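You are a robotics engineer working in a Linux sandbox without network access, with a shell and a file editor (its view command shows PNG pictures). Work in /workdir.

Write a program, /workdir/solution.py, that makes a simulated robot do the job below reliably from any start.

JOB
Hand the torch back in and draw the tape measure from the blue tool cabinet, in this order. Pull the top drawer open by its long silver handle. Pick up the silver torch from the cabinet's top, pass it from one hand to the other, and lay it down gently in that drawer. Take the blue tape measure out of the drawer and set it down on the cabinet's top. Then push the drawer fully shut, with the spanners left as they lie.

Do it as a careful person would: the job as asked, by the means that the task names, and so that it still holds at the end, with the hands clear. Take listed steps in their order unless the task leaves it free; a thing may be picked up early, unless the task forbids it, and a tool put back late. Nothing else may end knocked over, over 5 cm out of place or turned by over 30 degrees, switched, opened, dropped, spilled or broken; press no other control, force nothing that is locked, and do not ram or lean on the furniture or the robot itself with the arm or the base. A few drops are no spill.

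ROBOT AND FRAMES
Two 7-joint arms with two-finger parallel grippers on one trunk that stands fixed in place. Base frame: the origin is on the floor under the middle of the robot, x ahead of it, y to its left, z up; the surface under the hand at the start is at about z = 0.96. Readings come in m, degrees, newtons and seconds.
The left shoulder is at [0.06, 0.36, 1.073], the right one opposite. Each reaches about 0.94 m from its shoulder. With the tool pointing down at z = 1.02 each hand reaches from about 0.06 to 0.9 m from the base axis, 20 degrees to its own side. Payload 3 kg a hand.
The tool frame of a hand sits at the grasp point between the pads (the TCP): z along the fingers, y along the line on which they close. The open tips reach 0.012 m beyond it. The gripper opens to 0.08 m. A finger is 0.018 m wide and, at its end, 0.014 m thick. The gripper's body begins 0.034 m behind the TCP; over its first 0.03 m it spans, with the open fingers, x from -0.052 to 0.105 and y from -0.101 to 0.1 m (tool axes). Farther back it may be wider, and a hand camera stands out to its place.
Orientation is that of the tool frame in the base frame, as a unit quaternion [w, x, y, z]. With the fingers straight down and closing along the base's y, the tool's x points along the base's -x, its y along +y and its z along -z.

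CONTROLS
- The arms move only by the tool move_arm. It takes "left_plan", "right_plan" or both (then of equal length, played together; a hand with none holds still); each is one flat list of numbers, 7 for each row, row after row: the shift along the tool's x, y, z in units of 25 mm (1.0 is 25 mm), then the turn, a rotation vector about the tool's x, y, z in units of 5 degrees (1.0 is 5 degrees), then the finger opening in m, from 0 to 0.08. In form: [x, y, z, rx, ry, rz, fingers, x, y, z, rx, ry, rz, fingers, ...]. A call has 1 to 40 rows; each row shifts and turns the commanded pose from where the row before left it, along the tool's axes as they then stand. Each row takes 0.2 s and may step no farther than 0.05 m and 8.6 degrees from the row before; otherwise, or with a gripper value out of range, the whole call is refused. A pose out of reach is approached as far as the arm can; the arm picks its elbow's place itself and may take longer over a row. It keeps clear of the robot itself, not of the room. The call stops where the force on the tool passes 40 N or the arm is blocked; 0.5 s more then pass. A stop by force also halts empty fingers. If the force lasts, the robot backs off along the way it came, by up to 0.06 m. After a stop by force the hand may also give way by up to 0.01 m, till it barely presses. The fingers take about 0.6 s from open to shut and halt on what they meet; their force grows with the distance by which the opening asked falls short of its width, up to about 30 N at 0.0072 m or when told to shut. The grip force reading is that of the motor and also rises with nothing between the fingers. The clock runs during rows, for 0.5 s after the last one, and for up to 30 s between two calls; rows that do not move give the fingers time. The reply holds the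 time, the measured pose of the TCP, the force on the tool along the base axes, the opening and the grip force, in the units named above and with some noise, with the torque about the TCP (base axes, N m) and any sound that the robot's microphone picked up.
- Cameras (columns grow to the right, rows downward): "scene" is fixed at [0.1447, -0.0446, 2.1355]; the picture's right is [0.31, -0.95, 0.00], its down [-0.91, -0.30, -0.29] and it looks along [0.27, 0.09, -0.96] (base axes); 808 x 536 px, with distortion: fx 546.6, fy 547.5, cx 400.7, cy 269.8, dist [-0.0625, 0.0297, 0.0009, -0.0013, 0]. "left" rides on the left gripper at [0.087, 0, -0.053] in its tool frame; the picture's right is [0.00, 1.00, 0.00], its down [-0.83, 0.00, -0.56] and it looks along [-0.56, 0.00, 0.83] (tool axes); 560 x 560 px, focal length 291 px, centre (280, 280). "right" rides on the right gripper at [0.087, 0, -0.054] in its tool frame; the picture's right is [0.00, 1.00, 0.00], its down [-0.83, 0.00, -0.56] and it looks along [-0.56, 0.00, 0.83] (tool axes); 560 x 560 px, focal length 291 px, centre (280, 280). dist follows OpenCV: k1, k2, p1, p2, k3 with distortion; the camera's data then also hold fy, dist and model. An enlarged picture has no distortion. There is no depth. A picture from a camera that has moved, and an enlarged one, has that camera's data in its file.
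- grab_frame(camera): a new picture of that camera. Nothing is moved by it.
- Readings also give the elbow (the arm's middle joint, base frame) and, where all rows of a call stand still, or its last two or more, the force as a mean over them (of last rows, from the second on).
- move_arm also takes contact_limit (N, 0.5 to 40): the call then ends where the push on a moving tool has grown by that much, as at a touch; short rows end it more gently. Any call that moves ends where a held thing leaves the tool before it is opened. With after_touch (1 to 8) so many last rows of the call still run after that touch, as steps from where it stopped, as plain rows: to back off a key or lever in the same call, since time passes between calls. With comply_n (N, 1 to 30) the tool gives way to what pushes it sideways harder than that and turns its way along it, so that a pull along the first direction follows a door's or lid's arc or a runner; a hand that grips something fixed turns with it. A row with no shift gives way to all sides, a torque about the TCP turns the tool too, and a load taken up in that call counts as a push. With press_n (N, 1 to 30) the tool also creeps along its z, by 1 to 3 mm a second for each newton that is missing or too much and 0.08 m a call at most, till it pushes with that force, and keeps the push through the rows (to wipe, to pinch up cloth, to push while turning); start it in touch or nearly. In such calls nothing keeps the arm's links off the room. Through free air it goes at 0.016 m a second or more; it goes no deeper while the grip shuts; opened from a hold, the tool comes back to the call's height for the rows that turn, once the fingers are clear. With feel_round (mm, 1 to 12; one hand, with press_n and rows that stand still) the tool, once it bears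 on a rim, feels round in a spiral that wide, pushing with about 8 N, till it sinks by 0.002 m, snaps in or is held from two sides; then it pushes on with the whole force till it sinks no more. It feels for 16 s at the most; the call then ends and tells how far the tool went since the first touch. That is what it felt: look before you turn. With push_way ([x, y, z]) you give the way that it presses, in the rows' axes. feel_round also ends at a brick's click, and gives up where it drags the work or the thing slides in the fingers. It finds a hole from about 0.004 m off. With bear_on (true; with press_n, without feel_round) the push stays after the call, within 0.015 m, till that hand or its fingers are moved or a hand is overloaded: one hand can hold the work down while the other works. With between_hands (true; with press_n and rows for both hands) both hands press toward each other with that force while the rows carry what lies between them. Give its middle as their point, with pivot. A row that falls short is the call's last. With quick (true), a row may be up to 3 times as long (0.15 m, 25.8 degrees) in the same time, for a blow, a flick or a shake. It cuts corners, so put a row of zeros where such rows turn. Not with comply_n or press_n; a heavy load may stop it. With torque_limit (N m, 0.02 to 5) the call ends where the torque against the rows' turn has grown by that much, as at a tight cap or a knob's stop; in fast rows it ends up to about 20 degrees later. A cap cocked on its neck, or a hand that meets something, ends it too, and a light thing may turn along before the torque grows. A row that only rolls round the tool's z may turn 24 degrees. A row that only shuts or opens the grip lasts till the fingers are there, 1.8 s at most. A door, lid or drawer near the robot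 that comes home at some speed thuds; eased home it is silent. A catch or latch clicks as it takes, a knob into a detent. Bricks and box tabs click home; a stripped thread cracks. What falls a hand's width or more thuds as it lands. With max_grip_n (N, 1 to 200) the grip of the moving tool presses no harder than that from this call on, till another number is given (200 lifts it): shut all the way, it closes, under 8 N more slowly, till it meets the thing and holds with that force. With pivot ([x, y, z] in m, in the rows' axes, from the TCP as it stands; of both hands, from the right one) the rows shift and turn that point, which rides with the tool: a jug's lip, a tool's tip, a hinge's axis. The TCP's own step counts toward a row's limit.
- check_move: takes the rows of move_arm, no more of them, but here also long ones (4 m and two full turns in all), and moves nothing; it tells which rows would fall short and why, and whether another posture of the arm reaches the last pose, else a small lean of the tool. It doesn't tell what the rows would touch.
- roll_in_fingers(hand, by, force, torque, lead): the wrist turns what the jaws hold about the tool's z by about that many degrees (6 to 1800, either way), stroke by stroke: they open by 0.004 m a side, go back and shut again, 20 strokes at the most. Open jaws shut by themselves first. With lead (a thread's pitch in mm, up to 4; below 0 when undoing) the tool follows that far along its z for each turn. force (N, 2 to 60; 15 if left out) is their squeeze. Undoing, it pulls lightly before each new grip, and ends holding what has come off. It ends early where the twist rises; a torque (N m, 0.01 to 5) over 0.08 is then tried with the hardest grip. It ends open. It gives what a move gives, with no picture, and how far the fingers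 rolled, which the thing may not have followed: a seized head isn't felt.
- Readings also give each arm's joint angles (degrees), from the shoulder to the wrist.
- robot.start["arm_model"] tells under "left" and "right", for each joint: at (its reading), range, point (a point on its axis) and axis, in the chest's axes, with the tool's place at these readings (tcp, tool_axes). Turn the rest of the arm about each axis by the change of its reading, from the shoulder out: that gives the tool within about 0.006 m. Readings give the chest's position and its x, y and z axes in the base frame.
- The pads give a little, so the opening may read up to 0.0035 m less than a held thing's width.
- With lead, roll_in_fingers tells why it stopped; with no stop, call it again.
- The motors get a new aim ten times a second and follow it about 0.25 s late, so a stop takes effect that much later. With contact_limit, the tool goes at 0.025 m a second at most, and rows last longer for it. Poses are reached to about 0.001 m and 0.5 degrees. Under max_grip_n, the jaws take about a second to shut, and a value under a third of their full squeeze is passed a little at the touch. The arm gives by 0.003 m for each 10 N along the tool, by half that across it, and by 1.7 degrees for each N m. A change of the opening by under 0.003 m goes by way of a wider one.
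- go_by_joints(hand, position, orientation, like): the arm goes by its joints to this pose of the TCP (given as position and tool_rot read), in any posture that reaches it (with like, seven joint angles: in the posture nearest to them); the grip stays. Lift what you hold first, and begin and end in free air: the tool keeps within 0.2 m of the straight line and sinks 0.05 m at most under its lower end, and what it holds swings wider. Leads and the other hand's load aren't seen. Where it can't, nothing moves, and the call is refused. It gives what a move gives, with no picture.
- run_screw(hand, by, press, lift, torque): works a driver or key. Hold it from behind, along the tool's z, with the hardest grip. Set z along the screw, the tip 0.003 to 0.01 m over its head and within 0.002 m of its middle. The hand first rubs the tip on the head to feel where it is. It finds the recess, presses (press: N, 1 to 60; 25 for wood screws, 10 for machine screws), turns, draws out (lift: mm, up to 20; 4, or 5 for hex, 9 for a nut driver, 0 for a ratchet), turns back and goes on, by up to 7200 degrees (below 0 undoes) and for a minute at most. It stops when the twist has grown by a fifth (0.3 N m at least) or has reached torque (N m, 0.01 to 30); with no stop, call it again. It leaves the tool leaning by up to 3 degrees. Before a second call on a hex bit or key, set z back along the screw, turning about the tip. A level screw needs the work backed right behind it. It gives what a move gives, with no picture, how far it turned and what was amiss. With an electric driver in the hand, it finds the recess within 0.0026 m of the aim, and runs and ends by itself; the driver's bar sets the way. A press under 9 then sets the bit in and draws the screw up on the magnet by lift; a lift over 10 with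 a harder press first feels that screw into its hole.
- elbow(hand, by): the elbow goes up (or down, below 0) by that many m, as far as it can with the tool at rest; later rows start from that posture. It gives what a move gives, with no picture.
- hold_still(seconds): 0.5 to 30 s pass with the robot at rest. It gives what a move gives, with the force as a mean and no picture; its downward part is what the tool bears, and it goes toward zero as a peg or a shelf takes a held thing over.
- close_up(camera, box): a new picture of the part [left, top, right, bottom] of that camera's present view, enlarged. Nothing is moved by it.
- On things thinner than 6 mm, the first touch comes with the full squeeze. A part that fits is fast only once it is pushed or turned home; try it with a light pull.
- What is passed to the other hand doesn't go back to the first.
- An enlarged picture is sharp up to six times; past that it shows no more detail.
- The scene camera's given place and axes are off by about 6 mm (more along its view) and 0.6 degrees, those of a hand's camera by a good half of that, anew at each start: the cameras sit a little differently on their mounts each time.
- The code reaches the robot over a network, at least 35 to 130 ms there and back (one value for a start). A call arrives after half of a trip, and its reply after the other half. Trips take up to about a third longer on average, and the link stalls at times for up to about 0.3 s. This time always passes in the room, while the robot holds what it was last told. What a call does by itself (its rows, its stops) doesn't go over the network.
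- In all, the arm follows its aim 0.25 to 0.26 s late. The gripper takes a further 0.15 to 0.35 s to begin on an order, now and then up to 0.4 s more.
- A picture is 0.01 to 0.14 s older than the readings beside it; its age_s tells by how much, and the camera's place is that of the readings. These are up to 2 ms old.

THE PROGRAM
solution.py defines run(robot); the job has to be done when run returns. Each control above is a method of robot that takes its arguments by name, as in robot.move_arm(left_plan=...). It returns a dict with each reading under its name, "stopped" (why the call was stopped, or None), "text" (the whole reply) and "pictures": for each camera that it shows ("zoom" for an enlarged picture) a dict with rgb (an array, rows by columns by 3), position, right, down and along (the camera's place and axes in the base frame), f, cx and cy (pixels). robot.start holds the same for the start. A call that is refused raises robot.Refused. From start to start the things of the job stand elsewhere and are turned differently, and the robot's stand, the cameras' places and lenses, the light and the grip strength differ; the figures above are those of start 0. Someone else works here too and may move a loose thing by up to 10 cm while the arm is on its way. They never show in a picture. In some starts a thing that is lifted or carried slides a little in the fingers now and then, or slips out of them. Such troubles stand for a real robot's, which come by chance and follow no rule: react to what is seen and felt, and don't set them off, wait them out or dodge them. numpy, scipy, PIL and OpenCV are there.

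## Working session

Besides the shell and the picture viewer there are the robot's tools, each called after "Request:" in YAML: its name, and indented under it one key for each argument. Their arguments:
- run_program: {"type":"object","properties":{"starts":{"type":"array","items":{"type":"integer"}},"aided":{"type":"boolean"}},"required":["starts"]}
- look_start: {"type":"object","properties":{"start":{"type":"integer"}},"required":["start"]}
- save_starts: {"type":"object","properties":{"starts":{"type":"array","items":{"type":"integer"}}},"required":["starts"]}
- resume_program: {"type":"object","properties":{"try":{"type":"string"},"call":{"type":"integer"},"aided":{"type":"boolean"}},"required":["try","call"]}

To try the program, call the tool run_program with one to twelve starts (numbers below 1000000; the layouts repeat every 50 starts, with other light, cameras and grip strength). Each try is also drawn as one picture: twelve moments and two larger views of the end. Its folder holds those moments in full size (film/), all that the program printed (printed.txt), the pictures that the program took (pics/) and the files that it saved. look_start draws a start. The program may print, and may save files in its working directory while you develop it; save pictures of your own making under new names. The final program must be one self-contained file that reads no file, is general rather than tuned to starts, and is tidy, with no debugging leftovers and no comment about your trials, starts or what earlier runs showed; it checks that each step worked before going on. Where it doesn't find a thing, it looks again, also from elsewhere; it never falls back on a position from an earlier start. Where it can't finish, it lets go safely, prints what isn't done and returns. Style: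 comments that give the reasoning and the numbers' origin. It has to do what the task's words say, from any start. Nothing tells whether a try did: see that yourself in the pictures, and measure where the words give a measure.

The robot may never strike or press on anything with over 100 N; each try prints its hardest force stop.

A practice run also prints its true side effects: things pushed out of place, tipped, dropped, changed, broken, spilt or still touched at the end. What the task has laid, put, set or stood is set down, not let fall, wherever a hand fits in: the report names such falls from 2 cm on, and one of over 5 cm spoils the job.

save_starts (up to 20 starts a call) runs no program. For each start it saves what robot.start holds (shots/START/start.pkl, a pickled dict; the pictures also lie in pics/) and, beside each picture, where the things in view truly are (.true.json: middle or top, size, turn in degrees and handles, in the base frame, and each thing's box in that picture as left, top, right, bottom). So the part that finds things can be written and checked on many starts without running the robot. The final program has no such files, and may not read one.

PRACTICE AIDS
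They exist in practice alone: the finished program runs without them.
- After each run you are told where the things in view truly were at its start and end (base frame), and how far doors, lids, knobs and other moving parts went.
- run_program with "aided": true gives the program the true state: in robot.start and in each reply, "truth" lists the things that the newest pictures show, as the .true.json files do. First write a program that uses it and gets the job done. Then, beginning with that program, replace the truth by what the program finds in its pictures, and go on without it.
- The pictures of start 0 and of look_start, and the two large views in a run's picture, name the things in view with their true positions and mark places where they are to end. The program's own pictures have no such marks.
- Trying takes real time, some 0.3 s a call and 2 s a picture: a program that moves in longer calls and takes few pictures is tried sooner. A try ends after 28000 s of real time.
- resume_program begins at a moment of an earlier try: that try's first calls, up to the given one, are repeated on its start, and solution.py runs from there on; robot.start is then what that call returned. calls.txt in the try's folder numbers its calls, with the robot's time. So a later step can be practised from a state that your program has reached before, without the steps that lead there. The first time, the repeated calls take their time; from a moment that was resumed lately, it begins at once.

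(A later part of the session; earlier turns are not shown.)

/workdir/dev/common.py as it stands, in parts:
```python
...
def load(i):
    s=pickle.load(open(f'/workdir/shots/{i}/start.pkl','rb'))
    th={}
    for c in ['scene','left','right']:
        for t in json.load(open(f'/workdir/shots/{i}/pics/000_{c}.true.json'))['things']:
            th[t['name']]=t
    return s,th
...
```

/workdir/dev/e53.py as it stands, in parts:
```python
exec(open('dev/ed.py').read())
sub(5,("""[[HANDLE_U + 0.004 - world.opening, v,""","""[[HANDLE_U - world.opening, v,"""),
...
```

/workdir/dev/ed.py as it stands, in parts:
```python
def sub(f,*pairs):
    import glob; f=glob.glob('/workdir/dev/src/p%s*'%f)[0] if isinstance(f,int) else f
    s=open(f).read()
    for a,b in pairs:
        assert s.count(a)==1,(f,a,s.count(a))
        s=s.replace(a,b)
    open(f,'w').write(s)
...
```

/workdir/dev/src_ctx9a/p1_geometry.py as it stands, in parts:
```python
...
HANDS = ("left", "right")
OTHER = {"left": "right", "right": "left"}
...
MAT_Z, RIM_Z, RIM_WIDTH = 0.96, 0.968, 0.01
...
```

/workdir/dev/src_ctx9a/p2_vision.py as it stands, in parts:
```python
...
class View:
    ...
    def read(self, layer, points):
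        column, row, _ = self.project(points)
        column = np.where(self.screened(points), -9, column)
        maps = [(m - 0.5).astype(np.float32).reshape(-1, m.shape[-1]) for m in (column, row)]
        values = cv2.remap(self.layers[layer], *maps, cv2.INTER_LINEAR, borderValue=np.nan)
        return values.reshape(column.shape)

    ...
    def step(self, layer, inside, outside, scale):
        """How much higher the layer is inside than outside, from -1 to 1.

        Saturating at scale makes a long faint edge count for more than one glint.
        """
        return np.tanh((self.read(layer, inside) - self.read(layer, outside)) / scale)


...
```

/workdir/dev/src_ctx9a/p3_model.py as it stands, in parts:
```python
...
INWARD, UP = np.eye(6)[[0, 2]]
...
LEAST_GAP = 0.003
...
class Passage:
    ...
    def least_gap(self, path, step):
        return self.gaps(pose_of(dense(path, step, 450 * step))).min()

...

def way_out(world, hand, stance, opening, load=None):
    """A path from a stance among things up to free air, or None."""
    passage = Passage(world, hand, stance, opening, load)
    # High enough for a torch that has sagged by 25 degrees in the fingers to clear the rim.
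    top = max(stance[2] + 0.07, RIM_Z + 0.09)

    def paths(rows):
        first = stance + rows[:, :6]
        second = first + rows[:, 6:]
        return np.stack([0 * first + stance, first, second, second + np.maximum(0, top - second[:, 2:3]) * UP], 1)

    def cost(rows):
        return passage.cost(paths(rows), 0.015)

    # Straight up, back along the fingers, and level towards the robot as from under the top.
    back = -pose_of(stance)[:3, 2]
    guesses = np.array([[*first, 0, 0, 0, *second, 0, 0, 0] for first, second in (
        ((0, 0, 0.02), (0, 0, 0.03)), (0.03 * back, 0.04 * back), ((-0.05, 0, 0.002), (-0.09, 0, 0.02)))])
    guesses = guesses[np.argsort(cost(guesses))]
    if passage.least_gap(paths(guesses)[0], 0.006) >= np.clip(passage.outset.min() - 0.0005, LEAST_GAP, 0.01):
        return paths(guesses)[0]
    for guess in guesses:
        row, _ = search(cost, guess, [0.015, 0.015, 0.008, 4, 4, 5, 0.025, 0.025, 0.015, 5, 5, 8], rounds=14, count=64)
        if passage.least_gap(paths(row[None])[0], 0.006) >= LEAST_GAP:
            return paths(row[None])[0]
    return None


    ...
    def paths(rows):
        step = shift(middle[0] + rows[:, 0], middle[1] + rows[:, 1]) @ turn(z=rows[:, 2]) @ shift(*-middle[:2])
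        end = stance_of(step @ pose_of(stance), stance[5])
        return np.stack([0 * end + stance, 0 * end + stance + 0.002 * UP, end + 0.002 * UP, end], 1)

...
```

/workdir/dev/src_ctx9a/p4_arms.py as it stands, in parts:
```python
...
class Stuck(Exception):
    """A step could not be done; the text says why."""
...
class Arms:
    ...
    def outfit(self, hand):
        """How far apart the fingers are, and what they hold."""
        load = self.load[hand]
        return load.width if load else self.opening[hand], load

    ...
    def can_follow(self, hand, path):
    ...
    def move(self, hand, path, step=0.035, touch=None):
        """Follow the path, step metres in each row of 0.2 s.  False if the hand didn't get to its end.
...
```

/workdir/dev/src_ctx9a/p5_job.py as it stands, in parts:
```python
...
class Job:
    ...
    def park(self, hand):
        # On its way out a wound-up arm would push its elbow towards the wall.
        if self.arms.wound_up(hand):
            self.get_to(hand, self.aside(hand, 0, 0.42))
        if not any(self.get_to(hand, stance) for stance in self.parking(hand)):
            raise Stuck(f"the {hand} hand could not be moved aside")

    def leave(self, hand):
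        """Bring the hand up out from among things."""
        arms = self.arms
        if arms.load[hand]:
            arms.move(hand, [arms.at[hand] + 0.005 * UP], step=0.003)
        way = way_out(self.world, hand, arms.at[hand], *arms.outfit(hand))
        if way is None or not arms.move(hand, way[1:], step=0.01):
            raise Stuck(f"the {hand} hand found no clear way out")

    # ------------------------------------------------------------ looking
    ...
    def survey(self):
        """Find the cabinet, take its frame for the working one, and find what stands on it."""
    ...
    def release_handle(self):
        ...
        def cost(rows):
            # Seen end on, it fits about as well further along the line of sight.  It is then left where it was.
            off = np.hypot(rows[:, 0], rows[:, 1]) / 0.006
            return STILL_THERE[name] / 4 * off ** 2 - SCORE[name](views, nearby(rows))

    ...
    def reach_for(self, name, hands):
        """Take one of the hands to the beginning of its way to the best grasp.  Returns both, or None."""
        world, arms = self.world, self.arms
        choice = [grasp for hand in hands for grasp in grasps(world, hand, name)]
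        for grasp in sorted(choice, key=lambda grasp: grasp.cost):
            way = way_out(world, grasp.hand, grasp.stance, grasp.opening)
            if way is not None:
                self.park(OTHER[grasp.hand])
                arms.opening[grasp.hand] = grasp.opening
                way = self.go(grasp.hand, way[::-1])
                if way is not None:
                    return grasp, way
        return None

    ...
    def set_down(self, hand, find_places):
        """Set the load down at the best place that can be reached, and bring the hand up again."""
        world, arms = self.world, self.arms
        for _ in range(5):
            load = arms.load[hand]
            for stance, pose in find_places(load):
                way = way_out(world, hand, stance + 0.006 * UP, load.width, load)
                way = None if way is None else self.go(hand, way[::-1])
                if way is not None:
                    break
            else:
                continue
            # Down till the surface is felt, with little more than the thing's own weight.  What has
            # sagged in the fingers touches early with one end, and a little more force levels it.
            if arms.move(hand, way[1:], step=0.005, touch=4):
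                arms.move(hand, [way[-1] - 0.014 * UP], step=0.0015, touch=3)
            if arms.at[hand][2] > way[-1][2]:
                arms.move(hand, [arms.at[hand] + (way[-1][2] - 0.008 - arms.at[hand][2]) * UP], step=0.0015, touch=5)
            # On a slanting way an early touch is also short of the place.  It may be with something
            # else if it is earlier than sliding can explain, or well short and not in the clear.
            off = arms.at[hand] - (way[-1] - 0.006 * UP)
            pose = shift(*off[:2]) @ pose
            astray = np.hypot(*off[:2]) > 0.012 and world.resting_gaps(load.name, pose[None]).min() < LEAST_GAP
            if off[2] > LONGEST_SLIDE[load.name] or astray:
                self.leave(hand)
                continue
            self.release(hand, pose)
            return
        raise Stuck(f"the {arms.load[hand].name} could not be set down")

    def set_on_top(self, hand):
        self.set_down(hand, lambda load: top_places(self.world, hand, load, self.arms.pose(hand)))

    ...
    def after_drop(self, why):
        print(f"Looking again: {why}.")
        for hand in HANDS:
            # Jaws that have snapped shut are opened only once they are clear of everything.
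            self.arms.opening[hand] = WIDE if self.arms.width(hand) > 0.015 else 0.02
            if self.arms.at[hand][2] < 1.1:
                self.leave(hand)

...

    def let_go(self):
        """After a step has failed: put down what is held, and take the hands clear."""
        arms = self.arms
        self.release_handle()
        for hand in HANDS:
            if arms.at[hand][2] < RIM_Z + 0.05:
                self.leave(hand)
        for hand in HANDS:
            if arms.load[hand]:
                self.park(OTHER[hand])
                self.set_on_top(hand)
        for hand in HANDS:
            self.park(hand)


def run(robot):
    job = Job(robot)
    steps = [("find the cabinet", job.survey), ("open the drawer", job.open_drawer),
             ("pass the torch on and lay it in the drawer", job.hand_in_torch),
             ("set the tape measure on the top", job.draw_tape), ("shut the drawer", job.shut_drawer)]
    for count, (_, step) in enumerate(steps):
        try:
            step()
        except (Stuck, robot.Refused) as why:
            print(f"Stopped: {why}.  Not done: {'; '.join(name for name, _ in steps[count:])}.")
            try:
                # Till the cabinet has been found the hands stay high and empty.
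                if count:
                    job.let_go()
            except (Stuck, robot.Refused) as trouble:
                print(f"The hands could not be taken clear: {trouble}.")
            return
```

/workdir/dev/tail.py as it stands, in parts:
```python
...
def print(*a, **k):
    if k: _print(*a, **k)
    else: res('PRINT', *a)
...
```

Request:
run_program:
  starts: [493243,400682,130088,536550,547925,133883,527166,464092,540725,912535,781739,566666]

```text
start 493243: the program ran to its end; ended at 268 s after 124 calls; force stops 0; side effects: none; picture: runs/054_start493243/film.png
truly, at the start (base frame, m): top tool cabinet drawer middle [0.621, -0.04, 0.872], slid to 0.0 (shut 0.0, open 0.375); torch middle [0.636, 0.131, 0.982], turned -176.0 degrees; tool cabinet top top [0.72, -0.04, 0.96], turned -90.0 degrees; oil can middle [0.649, -0.23, 1.053], turned -80.0 degrees; measuring jug middle [0.85, -0.28, 1.032], turned -60.0 degrees
truly, at the end (base frame, m): top tool cabinet drawer middle [0.621, -0.04, 0.872], slid to -0.0 (shut 0.0, open 0.375); torch middle [0.627, 0.052, 0.872], turned -180.0 degrees; tape measure middle [0.676, -0.042, 0.993], turned 52.0 degrees; tool cabinet top top [0.72, -0.04, 0.96], turned -90.0 degrees; polisher switch middle [0.515, -0.72, 0.933], turned to 0.0 degrees (shut 0.0, open 90.0)
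truly, parts that move: top tool cabinet drawer slides from 0 (shut) to 375 (open) mm: 0 at the start, 0 to 312.2 on the way, -0 at the end; polisher switch turns from 0 (shut) to 90 (open) degrees: 0 at the start, 0 to 0 on the way, 0 at the end; vice screw bar turns from 0 (shut) to 200 (open) degrees: 0 at the start, 0 to 0 on the way, 0 at the end

start 400682: the program ran to its end; ended at 530 s after 237 calls; force stops 0; side effects: none; picture: runs/054_start400682/film.png
truly, at the start (base frame, m): top tool cabinet drawer middle [0.671, 0.06, 0.872], slid to 0.0 (shut 0.0, open 0.375); torch middle [0.712, 0.194, 0.982], turned 26.0 degrees; tool cabinet top top [0.77, 0.06, 0.96], turned -90.0 degrees; oil can middle [0.633, -0.13, 1.053], turned -80.0 degrees; measuring jug middle [0.9, -0.18, 1.032], turned -60.0 degrees
truly, at the end (base frame, m): top tool cabinet drawer middle [0.671, 0.06, 0.872], slid to -0.0 (shut 0.0, open 0.375); torch middle [0.763, -0.031, 0.872], turned 1.0 degrees; tape measure middle [0.684, 0.056, 0.993], turned -87.0 degrees; tool cabinet top top [0.77, 0.06, 0.96], turned -90.0 degrees; polisher switch middle [0.565, -0.62, 0.933], turned to 0.0 degrees (shut 0.0, open 90.0)
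truly, parts that move: top tool cabinet drawer slides from 0 (shut) to 375 (open) mm: 0 at the start, 0 to 347.9 on the way, -0 at the end; second tool cabinet drawer slides from 0 (shut) to 375 (open) mm: 0 at the start, 0 to 0 on the way, 0 at the end; third tool cabinet drawer slides from 0 (shut) to 375 (open) mm: 0 at the start, 0 to 0 on the way, 0 at the end; fourth tool cabinet drawer slides from 0 (shut) to 375 (open) mm: 0 at the start, 0 to 0 on the way, 0 at the end; polisher switch turns from 0 (shut) to 90 (open) degrees: 0 at the start, 0 to 0 on the way, 0 at the end
Looking again: the tape slipped out of the right hand.
Looking again: the tape slipped out of the right hand.
Looking again: the tape slipped out of the right hand.
Looking again: the tape slipped out of the right hand.

start 130088: the program ran to its end; ended at 279 s after 125 calls; force stops 0; side effects: none; picture: runs/054_start130088/film.png
truly, at the start (base frame, m): top tool cabinet drawer middle [0.621, 0.06, 0.872], slid to 0.0 (shut 0.0, open 0.375); torch middle [0.766, 0.142, 0.982], turned -46.0 degrees; tool cabinet top top [0.72, 0.06, 0.96], turned -90.0 degrees; oil can middle [0.62, -0.185, 1.053], turned -80.0 degrees; measuring jug middle [0.85, -0.18, 1.032], turned -60.0 degrees
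truly, at the end (base frame, m): top tool cabinet drawer middle [0.621, 0.06, 0.872], slid to 0.0 (shut 0.0, open 0.375); torch middle [0.687, -0.04, 0.871], turned 162.0 degrees; tape measure middle [0.675, 0.057, 0.993], turned 28.0 degrees; tool cabinet top top [0.72, 0.06, 0.96], turned -90.0 degrees; polisher switch middle [0.515, -0.62, 0.933], turned to 0.0 degrees (shut 0.0, open 90.0)
truly, parts that move: top tool cabinet drawer slides from 0 (shut) to 375 (open) mm: 0 at the start, 0 to 304.9 on the way, 0 at the end; polisher switch turns from 0 (shut) to 90 (open) degrees: 0 at the start, 0 to 0 on the way, 0 at the end

start 536550: the program ran to its end; ended at 377 s after 167 calls; force stops 0; side effects: none; picture: runs/054_start536550/film.png
truly, at the start (base frame, m): top tool cabinet drawer middle [0.571, 0.01, 0.872], slid to 0.0 (shut 0.0, open 0.375); torch middle [0.739, 0.178, 0.982], turned -106.0 degrees; tool cabinet top top [0.67, 0.01, 0.96], turned -90.0 degrees; oil can middle [0.57, -0.23, 1.053], turned -80.0 degrees; measuring jug middle [0.8, -0.23, 1.032], turned -60.0 degrees
truly, at the end (base frame, m): top tool cabinet drawer middle [0.571, 0.01, 0.872], slid to -0.0 (shut 0.0, open 0.375); torch middle [0.616, 0.112, 0.872], turned 11.0 degrees; tape measure middle [0.621, 0.011, 0.993], turned 72.0 degrees; tool cabinet top top [0.67, 0.01, 0.96], turned -90.0 degrees; polisher switch middle [0.465, -0.67, 0.933], turned to 0.0 degrees (shut 0.0, open 90.0)
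truly, parts that move: top tool cabinet drawer slides from 0 (shut) to 375 (open) mm: 0 at the start, 0 to 286.8 on the way, -0 at the end; second tool cabinet drawer slides from 0 (shut) to 375 (open) mm: 0 at the start, 0 to 0 on the way, 0 at the end; third tool cabinet drawer slides from 0 (shut) to 375 (open) mm: 0 at the start, 0 to 0 on the way, 0 at the end; fourth tool cabinet drawer slides from 0 (shut) to 375 (open) mm: 0 at the start, 0 to 0 on the way, 0 at the end; vice screw bar turns from 0 (shut) to 200 (open) degrees: 0 at the start, 0 to 0 on the way, 0 at the end; vice jaw slides from 0 (shut) to 80 (open) mm: 0 at the start, 0 to 0 on the way, 0 at the end; polisher switch turns from 0 (shut) to 90 (open) degrees: 0 at the start, 0 to 0 on the way, 0 at the end

start 547925: the program ran to its end; ended at 260 s after 123 calls; force stops 0; side effects: none; picture: runs/054_start547925/film.png
truly, at the start (base frame, m): top tool cabinet drawer middle [0.571, 0.01, 0.872], slid to 0.0 (shut 0.0, open 0.375); torch middle [0.592, 0.175, 0.982], turned -44.0 degrees; tool cabinet top top [0.67, 0.01, 0.96], turned -90.0 degrees; oil can middle [0.537, -0.18, 1.053], turned -80.0 degrees; measuring jug middle [0.8, -0.23, 1.032], turned -60.0 degrees
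truly, at the end (base frame, m): top tool cabinet drawer middle [0.571, 0.01, 0.872], slid to -0.0 (shut 0.0, open 0.375); torch middle [0.617, 0.084, 0.87], turned 17.0 degrees; tape measure middle [0.623, 0.008, 0.993], turned -33.0 degrees; tool cabinet top top [0.67, 0.01, 0.96], turned -90.0 degrees; polisher switch middle [0.465, -0.67, 0.933], turned to 0.0 degrees (shut 0.0, open 90.0)
truly, parts that move: top tool cabinet drawer slides from 0 (shut) to 375 (open) mm: 0 at the start, 0 to 275 on the way, -0 at the end; second tool cabinet drawer slides from 0 (shut) to 375 (open) mm: 0 at the start, 0 to 0 on the way, 0 at the end; third tool cabinet drawer slides from 0 (shut) to 375 (open) mm: 0 at the start, 0 to 0 on the way, 0 at the end; fourth tool cabinet drawer slides from 0 (shut) to 375 (open) mm: 0 at the start, 0 to 0 on the way, 0 at the end; polisher switch turns from 0 (shut) to 90 (open) degrees: 0 at the start, 0 to 0 on the way, 0 at the end

start 133883: the program ran to its end; ended at 278 s after 126 calls; force stops 0; side effects: none; picture: runs/054_start133883/film.png
truly, at the start (base frame, m): top tool cabinet drawer middle [0.721, 0.11, 0.872], slid to 0.0 (shut 0.0, open 0.375); torch middle [0.682, 0.247, 0.982], turned -128.0 degrees; tool cabinet top top [0.82, 0.11, 0.96], turned -90.0 degrees; oil can middle [0.72, 0.019, 1.053], turned -80.0 degrees; measuring jug middle [0.95, -0.13, 1.032], turned -60.0 degrees
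truly, at the end (base frame, m): top tool cabinet drawer middle [0.721, 0.11, 0.872], slid to -0.0 (shut 0.0, open 0.375); torch middle [0.735, 0.181, 0.87], turned 1.0 degrees; tape measure middle [0.672, 0.161, 0.993], turned 163.0 degrees; tool cabinet top top [0.82, 0.11, 0.96], turned -90.0 degrees; polisher switch middle [0.615, -0.57, 0.933], turned to 0.0 degrees (shut 0.0, open 90.0)
truly, parts that move: top tool cabinet drawer slides from 0 (shut) to 375 (open) mm: 0 at the start, 0 to 366.4 on the way, -0 at the end; second tool cabinet drawer slides from 0 (shut) to 375 (open) mm: 0 at the start, 0 to 0 on the way, 0 at the end; third tool cabinet drawer slides from 0 (shut) to 375 (open) mm: 0 at the start, 0 to 0 on the way, 0 at the end; fourth tool cabinet drawer slides from 0 (shut) to 375 (open) mm: 0 at the start, 0 to 0 on the way, 0 at the end; vice screw bar turns from 0 (shut) to 200 (open) degrees: 0 at the start, 0 to 0 on the way, 0 at the end; polisher switch turns from 0 (shut) to 90 (open) degrees: 0 at the start, 0 to 0 on the way, 0 at the end

start 527166: the program ran to its end; ended at 376 s after 176 calls; force stops 0; side effects: none; picture: runs/054_start527166/film.png
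truly, at the start (base frame, m): top tool cabinet drawer middle [0.621, 0.06, 0.872], slid to 0.0 (shut 0.0, open 0.375); torch middle [0.664, 0.2, 0.982], turned -144.0 degrees; tool cabinet top top [0.72, 0.06, 0.96], turned -90.0 degrees; oil can middle [0.62, -0.076, 1.053], turned -80.0 degrees; measuring jug middle [0.85, -0.18, 1.032], turned -60.0 degrees
truly, at the end (base frame, m): top tool cabinet drawer middle [0.621, 0.06, 0.872], slid to 0.0 (shut 0.0, open 0.375); torch middle [0.625, 0.139, 0.868], turned -178.0 degrees; tape measure middle [0.645, 0.146, 0.993], turned -173.0 degrees; tool cabinet top top [0.72, 0.06, 0.96], turned -90.0 degrees; polisher switch middle [0.515, -0.62, 0.933], turned to 0.0 degrees (shut 0.0, open 90.0)
truly, parts that move: top tool cabinet drawer slides from 0 (shut) to 375 (open) mm: 0 at the start, 0 to 305.4 on the way, 0 at the end; polisher switch turns from 0 (shut) to 90 (open) degrees: 0 at the start, 0 to 0 on the way, 0 at the end; vice screw bar turns from 0 (shut) to 200 (open) degrees: 0 at the start, 0 to 0 on the way, 0 at the end; vice jaw slides from 0 (shut) to 80 (open) mm: 0 at the start, 0 to 0 on the way, 0 at the end
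Looking again: the torch slipped out of the left hand.

start 464092: the program ran to its end; ended at 467 s after 224 calls; force stops 0; side effects: none; picture: runs/054_start464092/film.png
truly, at the start (base frame, m): top tool cabinet drawer middle [0.621, 0.01, 0.872], slid to 0.0 (shut 0.0, open 0.375); torch middle [0.599, 0.295, 0.982], turned 16.0 degrees; tool cabinet top top [0.72, 0.01, 0.96], turned -90.0 degrees; oil can middle [0.62, -0.246, 1.053], turned -80.0 degrees; measuring jug middle [0.85, -0.23, 1.032], turned -60.0 degrees; second tool cabinet drawer middle [0.621, 0.01, 0.779], slid to 0.0 (shut 0.0, open 0.375)
truly, at the end (base frame, m): top tool cabinet drawer middle [0.621, 0.01, 0.872], slid to -0.0 (shut 0.0, open 0.375); torch middle [0.668, 0.115, 0.869], turned -178.0 degrees; tape measure middle [0.672, 0.013, 0.976], turned -105.0 degrees; tool cabinet top top [0.72, 0.01, 0.96], turned -90.0 degrees; polisher switch middle [0.515, -0.67, 0.933], turned to 0.0 degrees (shut 0.0, open 90.0)
truly, parts that move: top tool cabinet drawer slides from 0 (shut) to 375 (open) mm: 0 at the start, 0 to 324.2 on the way, -0 at the end; second tool cabinet drawer slides from 0 (shut) to 375 (open) mm: 0 at the start, 0 to 0 on the way, 0 at the end; third tool cabinet drawer slides from 0 (shut) to 375 (open) mm: 0 at the start, 0 to 0 on the way, 0 at the end; fourth tool cabinet drawer slides from 0 (shut) to 375 (open) mm: 0 at the start, 0 to 0 on the way, 0 at the end; vice jaw slides from 0 (shut) to 80 (open) mm: 0 at the start, 0 to 0 on the way, 0 at the end; polisher switch turns from 0 (shut) to 90 (open) degrees: 0 at the start, 0 to 0 on the way, 0 at the end
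Looking again: the torch slipped out of the right hand.
Looking again: the tape slipped out of the left hand.
Looking again: the tape slipped out of the left hand.

start 540725: the program ran to its end; ended at 263 s after 123 calls; force stops 0; side effects: none; picture: runs/054_start540725/film.png
truly, at the start (base frame, m): top tool cabinet drawer middle [0.571, 0.01, 0.872], slid to 0.0 (shut 0.0, open 0.375); torch middle [0.592, 0.175, 0.982], turned -44.0 degrees; tool cabinet top top [0.67, 0.01, 0.96], turned -90.0 degrees; oil can middle [0.537, -0.18, 1.053], turned -80.0 degrees; measuring jug middle [0.8, -0.23, 1.032], turned -60.0 degrees
truly, at the end (base frame, m): top tool cabinet drawer middle [0.571, 0.01, 0.872], slid to 0.0 (shut 0.0, open 0.375); torch middle [0.613, 0.086, 0.871], turned 9.0 degrees; tape measure middle [0.626, 0.011, 0.993], turned -23.0 degrees; tool cabinet top top [0.67, 0.01, 0.96], turned -90.0 degrees; polisher switch middle [0.465, -0.67, 0.933], turned to 0.0 degrees (shut 0.0, open 90.0)
truly, parts that move: top tool cabinet drawer slides from 0 (shut) to 375 (open) mm: 0 at the start, 0 to 273.2 on the way, 0 at the end; polisher switch turns from 0 (shut) to 90 (open) degrees: 0 at the start, 0 to 0 on the way, 0 at the end; second tool cabinet drawer slides from 0 (shut) to 375 (open) mm: 0 at the start, 0 to 0 on the way, 0 at the end; third tool cabinet drawer slides from 0 (shut) to 375 (open) mm: 0 at the start, 0 to 0 on the way, 0 at the end

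start 912535: the program ran to its end; ended at 335 s after 137 calls; force stops 0; side effects: none; picture: runs/054_start912535/film.png
truly, at the start (base frame, m): top tool cabinet drawer middle [0.621, 0.01, 0.872], slid to 0.0 (shut 0.0, open 0.375); torch middle [0.776, 0.088, 0.982], turned -31.0 degrees; tool cabinet top top [0.72, 0.01, 0.96], turned -90.0 degrees; oil can middle [0.551, -0.18, 1.053], turned -80.0 degrees; measuring jug middle [0.85, -0.23, 1.032], turned -60.0 degrees
truly, at the end (base frame, m): top tool cabinet drawer middle [0.621, 0.01, 0.872], slid to 0.0 (shut 0.0, open 0.375); torch middle [0.701, -0.078, 0.871], turned 170.0 degrees; tape measure middle [0.677, 0.011, 0.993], turned -17.0 degrees; tool cabinet top top [0.72, 0.01, 0.96], turned -90.0 degrees; polisher switch middle [0.515, -0.67, 0.933], turned to 0.0 degrees (shut 0.0, open 90.0)
truly, parts that move: top tool cabinet drawer slides from 0 (shut) to 375 (open) mm: 0 at the start, 0 to 330.4 on the way, 0 at the end; vice screw bar turns from 0 (shut) to 200 (open) degrees: 0 at the start, 0 to 0 on the way, 0 at the end; polisher switch turns from 0 (shut) to 90 (open) degrees: 0 at the start, 0 to 0 on the way, 0 at the end

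start 781739: the program ran to its end; ended at 311 s after 130 calls; force stops 0; side effects: none; picture: runs/054_start781739/film.png
truly, at the start (base frame, m): top tool cabinet drawer middle [0.721, 0.11, 0.872], slid to 0.0 (shut 0.0, open 0.375); torch middle [0.911, 0.309, 0.982], turned -110.0 degrees; tool cabinet top top [0.82, 0.11, 0.96], turned -90.0 degrees; oil can middle [0.661, -0.08, 1.053], turned -80.0 degrees
truly, at the end (base frame, m): top tool cabinet drawer middle [0.721, 0.11, 0.872], slid to 0.0 (shut 0.0, open 0.375); torch middle [0.728, 0.019, 0.872], turned -175.0 degrees; tape measure middle [0.771, 0.111, 0.993], turned 79.0 degrees; tool cabinet top top [0.82, 0.11, 0.96], turned -90.0 degrees; polisher switch middle [0.615, -0.57, 0.933], turned to 0.0 degrees (shut 0.0, open 90.0)
truly, parts that move: top tool cabinet drawer slides from 0 (shut) to 375 (open) mm: 0 at the start, 0 to 369.1 on the way, 0 at the end; polisher switch turns from 0 (shut) to 90 (open) degrees: 0 at the start, 0 to 0 on the way, 0 at the end; second tool cabinet drawer slides from 0 (shut) to 375 (open) mm: 0 at the start, 0 to 0 on the way, 0 at the end; third tool cabinet drawer slides from 0 (shut) to 375 (open) mm: 0 at the start, 0 to 0 on the way, 0 at the end; fourth tool cabinet drawer slides from 0 (shut) to 375 (open) mm: 0 at the start, 0 to 0 on the way, 0 at the end

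start 566666: the program ran to its end; ended at 262 s after 125 calls; force stops 0; side effects: none; picture: runs/054_start566666/film.png
truly, at the start (base frame, m): top tool cabinet drawer middle [0.621, 0.06, 0.872], slid to 0.0 (shut 0.0, open 0.375); torch middle [0.664, 0.2, 0.982], turned -144.0 degrees; tool cabinet top top [0.72, 0.06, 0.96], turned -90.0 degrees; oil can middle [0.62, -0.076, 1.053], turned -80.0 degrees; measuring jug middle [0.85, -0.18, 1.032], turned -60.0 degrees
truly, at the end (base frame, m): top tool cabinet drawer middle [0.315, 0.06, 0.872], slid to 0.3061 (shut 0.0, open 0.375); torch middle [0.385, 0.135, 0.87], turned 169.0 degrees; top tool cabinet drawer inside top [0.405, 0.06, 0.852], turned -90.0 degrees; tape measure middle [0.688, 0.145, 0.993], turned -171.0 degrees; tool cabinet top top [0.72, 0.06, 0.96], turned -90.0 degrees; oil can middle [0.62, -0.076, 1.053], turned -80.0 degrees; second tool cabinet drawer middle [0.621, 0.06, 0.779], slid to 0.0 (shut 0.0, open 0.375); measuring jug middle [0.85, -0.18, 1.032], turned -60.0 degrees; spanner middle [0.413, 0.06, 0.856], turned 0.0 degrees; spanner middle [0.402, 0.227, 0.856], turned -3.0 degrees; polisher switch middle [0.515, -0.62, 0.933], turned to 0.0 degrees (shut 0.0, open 90.0); third tool cabinet drawer middle [0.621, 0.06, 0.685], slid to 0.0 (shut 0.0, open 0.375); spanner middle [0.405, -0.107, 0.856], turned 0.0 degrees
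truly, parts that move: top tool cabinet drawer slides from 0 (shut) to 375 (open) mm: 0 at the start, 0 to 306.1 on the way, 306.1 at the end; polisher switch turns from 0 (shut) to 90 (open) degrees: 0 at the start, 0 to 0 on the way, 0 at the end; vice screw bar turns from 0 (shut) to 200 (open) degrees: 0 at the start, 0 to 0 on the way, 0 at the end; second tool cabinet drawer slides from 0 (shut) to 375 (open) mm: 0 at the start, 0 to 0 on the way, 0 at the end; third tool cabinet drawer slides from 0 (shut) to 375 (open) mm: 0 at the start, 0 to 0 on the way, 0 at the end
Looking again: the torch slipped out of the left hand.
Stopped: the left hand found no clear way out.  Not done: set the tape measure on the top; shut the drawer.
The hands could not be taken clear: the tape slipped out of the left hand.
```

View /workdir/runs/054_start566666/film.png

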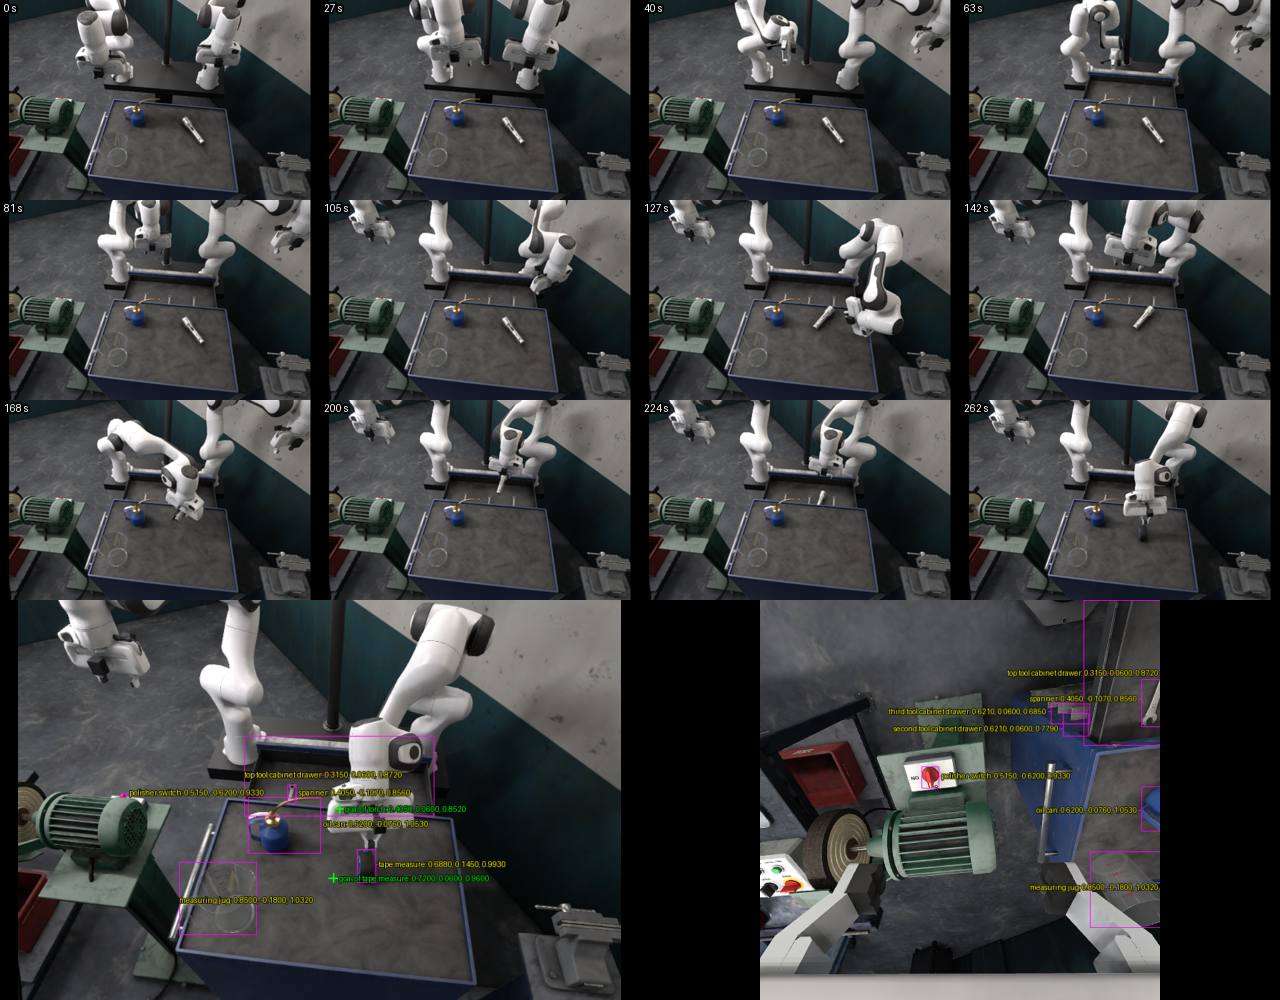

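```bash
cd /workdir; cp solution.py dev/solution_ba27ae72.py; tail -32 runs/054_start566666/calls.txt | tr '\n' ';'; ls runs/054_start566666/pics | tail -8; ls runs/054_start566666/film
```

```text
94 190.3 s move_arm;95 193.3 s move_arm;96 195.7 s move_arm;97 196.8 s check_move;98 199.8 s move_arm;99 199.9 s check_move;100 207.7 s move_arm;101 209.2 s move_arm;102 210.8 s move_arm;103 215.0 s move_arm;104 215.1 s close_up;105 223.5 s check_move;106 226.9 s move_arm;107 230.0 s move_arm;108 230.9 s move_arm;109 231.0 s check_move;110 231.1 s close_up;111 234.0 s move_arm;112 234.0 s close_up;113 236.4 s move_arm;114 236.5 s close_up;115 240.6 s move_arm;116 242.7 s move_arm;117 243.9 s move_arm;118 244.8 s move_arm;119 248.3 s move_arm;120 249.2 s move_arm;121 252.6 s move_arm;122 253.7 s check_move;123 256.8 s move_arm;124 259.9 s move_arm;125 262.2 s move_arm;129_zoom.json
129_zoom.png
136_zoom.json
136_zoom.png
138_zoom.json
138_zoom.png
141_zoom.json
141_zoom.png
00_0s.png
01_27s.png
02_40s.png
03_63s.png
04_81s.png
05_105s.png
06_127s.png
07_142s.png
08_168s.png
09_200s.png
10_224s.png
11_262s.png
```

```bash
cd /workdir; cat > solution.py <<'E'
def run(robot):
    print(robot.start["stopped"])
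    print(robot.start["text"][:1500])
E
```

```text
(no output)
```

Request:
resume_program:
  try: "054_start566666"
  call: 119

```text
start 566666: the program ran to its end; ended at 249 s after 0 calls; force stops 0; side effects: tape measure is still touched; picture: runs/055_start566666/film.png
truly, at the start (base frame, m): top tool cabinet drawer middle [0.621, 0.06, 0.872], slid to 0.0 (shut 0.0, open 0.375); torch middle [0.664, 0.2, 0.982], turned -144.0 degrees; tool cabinet top top [0.72, 0.06, 0.96], turned -90.0 degrees; oil can middle [0.62, -0.076, 1.053], turned -80.0 degrees; measuring jug middle [0.85, -0.18, 1.032], turned -60.0 degrees
truly, at the end (base frame, m): top tool cabinet drawer middle [0.315, 0.06, 0.872], slid to 0.3064 (shut 0.0, open 0.375); torch middle [0.623, 0.188, 0.982], turned 139.0 degrees; top tool cabinet drawer inside top [0.405, 0.06, 0.852], turned -90.0 degrees; tape measure middle [0.353, -0.196, 0.905], turned -149.0 degrees; tool cabinet top top [0.72, 0.06, 0.96], turned -90.0 degrees; spanner middle [0.405, -0.107, 0.856], turned 0.0 degrees; spanner middle [0.413, 0.06, 0.856], turned 0.0 degrees; oil can middle [0.62, -0.076, 1.053], turned -80.0 degrees; second tool cabinet drawer middle [0.621, 0.06, 0.779], slid to 0.0 (shut 0.0, open 0.375); polisher switch middle [0.515, -0.62, 0.933], turned to 0.0 degrees (shut 0.0, open 90.0); spanner middle [0.402, 0.227, 0.856], turned -3.0 degrees
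truly, parts that move: top tool cabinet drawer slides from 0 (shut) to 375 (open) mm: 0 at the start, 0 to 306.4 on the way, 306.4 at the end; polisher switch turns from 0 (shut) to 90 (open) degrees: 0 at the start, 0 to 0 on the way, 0 at the end; second tool cabinet drawer slides from 0 (shut) to 375 (open) mm: 0 at the start, 0 to 0 on the way, 0 at the end; third tool cabinet drawer slides from 0 (shut) to 375 (open) mm: 0 at the start, 0 to 0 on the way, 0 at the end; fourth tool cabinet drawer slides from 0 (shut) to 375 (open) mm: 0 at the start, 0 to 0 on the way, 0 at the end; vice screw bar turns from 0 (shut) to 200 (open) degrees: 0 at the start, 0 to 0 on the way, 0 at the end
None
time_s: 249.1
left_position: [0.3392, -0.2014, 0.938]
left_tool_rot: [0.02, 0.91, 0.225, 0.347]
left_ft_force: [0.7, -0.3, -2.4]
left_moment: [-0.02, 0.04, -0.01]
left_gripper_width: 0.0337
left_grip_force: 34.8
left_joint angles: [30.7, 32.0, 47.9, 109.9, -72.5, 69.7, -36.7]
left_elbow: [0.2114, 0.1938, 1.3107]
left hand out of reach, approached as far as the arm can: row 13 (row 13: the arm would meet the other arm; short by 0.008 m and 0.0 degrees)
right_position: [0.3977, -0.5325, 1.3244]
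right_tool_rot: [-0.001, 0.063, 0.998, -0.001]
right_ft_force: [-0.7, -0.1, 0.5]
right_moment: [0.0, 0.0, -0.01]
right_gripper_width: 0.0799
right_grip_force: 0.1
right_joint angles: [-23.4, -28.0, -2.4, 109.1, -1.3, 99.0, -18.6]
right_elbow: [-0.0105, -0.336, 1.3921]
left joints allow a turn about the tool's z of: [170.0, -150.0]
chest position: [0.0, -0.0001, 1.0731]
chest axes: [[1.0, 0.0, 0.0], [0.0, 1.0, 0.0], [0.0, 0.0, 1.0]]
```

```bash
cd /workdir; cat > /tmp/e.py <<'E'
exec(open('dev/ed.py').read())
sub(3,('''def way_out(world, hand, stance, opening, load=None):
    """A path from a stance among things up to free air, or None."""
''','''def ways_out(world, hand, stance, opening, load=None):
    """Paths from a stance among things up to free air, the best first."""
'''),
('''        return passage.cost(paths(rows), 0.015)

''','''        return passage.cost(paths(rows), 0.015)

    def clear(rows, gap):
        return (path for path in paths(rows) if passage.least_gap(path, 0.006) >= gap)

'''),
('''    if passage.least_gap(paths(guesses)[0], 0.006) >= np.clip(passage.outset.min() - 0.0005, LEAST_GAP, 0.01):
        return paths(guesses)[0]
''','''    yield from clear(guesses[:1], np.clip(passage.outset.min() - 0.0005, LEAST_GAP, 0.01))
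'''),
('''        if passage.least_gap(paths(row[None])[0], 0.006) >= LEAST_GAP:
            return paths(row[None])[0]
    return None
''','''        yield from clear(row[None], LEAST_GAP)
    yield from clear(guesses[1:], LEAST_GAP)
'''))
sub(5,('''        way = way_out(self.world, hand, arms.at[hand], *arms.outfit(hand))
        if way is None or not arms.move(hand, way[1:], step=0.01):
            raise Stuck(f"the {hand} hand found no clear way out")
''','''        # The model leaves out the rest of the robot, so the robot's own check picks among the ways.
        # If none passes, the hand goes as far as it can, and a way is sought from there.
        for checked in (True, False, True):
            ways = ways_out(self.world, hand, arms.at[hand], *arms.outfit(hand))
            way = next((way for way in ways if not checked or arms.can_follow(hand, way[1:])), None)
            if way is not None and arms.move(hand, way[1:], step=0.01):
                return
        raise Stuck(f"the {hand} hand found no clear way out")
'''),
("way = way_out(world, grasp.hand, grasp.stance, grasp.opening)","way = next(ways_out(world, grasp.hand, grasp.stance, grasp.opening), None)"),
("way = way_out(world, hand, stance + 0.006 * UP, load.width, load)","way = next(ways_out(world, hand, stance + 0.006 * UP, load.width, load), None)"),
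('''print(f"Looking again: {why}.")''','''print(f"Dropped: {why}.")'''))
s=open('dev/src/p5_job.py').read()
s=s[:s.index('    def let_go(self):')]+'''    def let_go(self):
        """After a step has failed: put down what is held, and take the hands clear."""
        arms = self.arms
        self.release_handle()
        try:
            for hand in HANDS:
                if arms.at[hand][2] < RIM_Z + 0.05:
                    self.leave(hand)
            for hand in HANDS:
                if arms.load[hand]:
                    self.park(OTHER[hand])
                    self.set_on_top(hand)
        except Dropped as why:
            self.after_drop(why)
        for hand in HANDS:
            self.park(hand)

    def attempt(self, name, step):
        """Whether the step got done.  Begun anew from parked hands, it may find other grasps and paths."""
        for _ in range(2):
            try:
                step()
                return True
            except (Stuck, self.arms.robot.Refused) as why:
                print(f"Could not {name}: {why}.")
                self.let_go()
        return False


def run(robot):
    job = Job(robot)
    to_do = [("open the drawer", job.open_drawer), ("pass the torch on and lay it in the drawer", job.hand_in_torch),
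             ("set the tape measure on the top", job.draw_tape), ("shut the drawer", job.shut_drawer)]
    try:
        # Till the cabinet has been found the hands stay high and empty, so there is nothing to let go of.
        job.survey()
        while to_do and job.attempt(*to_do[0]):
            del to_do[0]
    except (Stuck, robot.Refused) as why:
        print(f"Stopped: {why}.")
    if to_do:
        print(f"Not done: {'; '.join(name for name, _ in to_do)}.")
'''
open('dev/src/p5_job.py','w').write(s)
E
python3 /tmp/e.py; grep -n "way_out" dev/src/*.py dev/hooks.py dev/tail.py; cat dev/tail.py; grep -n "def \|Looking" dev/hooks.py | head -40; grep -n "Looking" dev/sm; dev/build.sh dev/tail.py; awk 'length>120' dev/src/*.py
python3 -c "
import random; r=random.SystemRandom(); s=[r.randrange(1000,100000) for _ in range(8)]; print(s,[x%50 for x in s])"
```

```text
_print = print
def print(*a, **k):
    if k: _print(*a, **k)
    else: res('PRINT', *a)
_run = run
def run(robot):
    try: _run(robot); res('END')
    except Exception: res(traceback.format_exc()[-900:])
    try: res('cab', cab_error(DEV['job']), 'elbow-wall %.2f' % DEV.get('wall', 9), 'wall %.0f' % (time.time() - DEV['t0']))
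    except Exception: pass
6:def log(*a):
8:def res(*a):
11:def true_spot(name):
17:    def __init__(s, r):
19:    def note(s, rep):
22:    def __getattr__(s, k):
23:        def call(**kw):
46:def _spy_view(self, hand, **kw):
54:def _wrap_find(name):
56:    def g(*a, **k):
67:def _spy_init(self, robot):
70:def cab_error(job):
75:def _trace(cls, name):
77:    def g(self, *a, **k):
89:def _spy_note(self, name, pose, q):
92:def save_state(job, name):
98:def resumed(robot, path):
104:def _saving(name):
106:    def g(self, *a, **k):
112:def _spy_lid(self, hand):
[84287, 37347, 16259, 69055, 48949, 60215, 34391, 63525] [37, 47, 9, 5, 49, 15, 41, 25]
```

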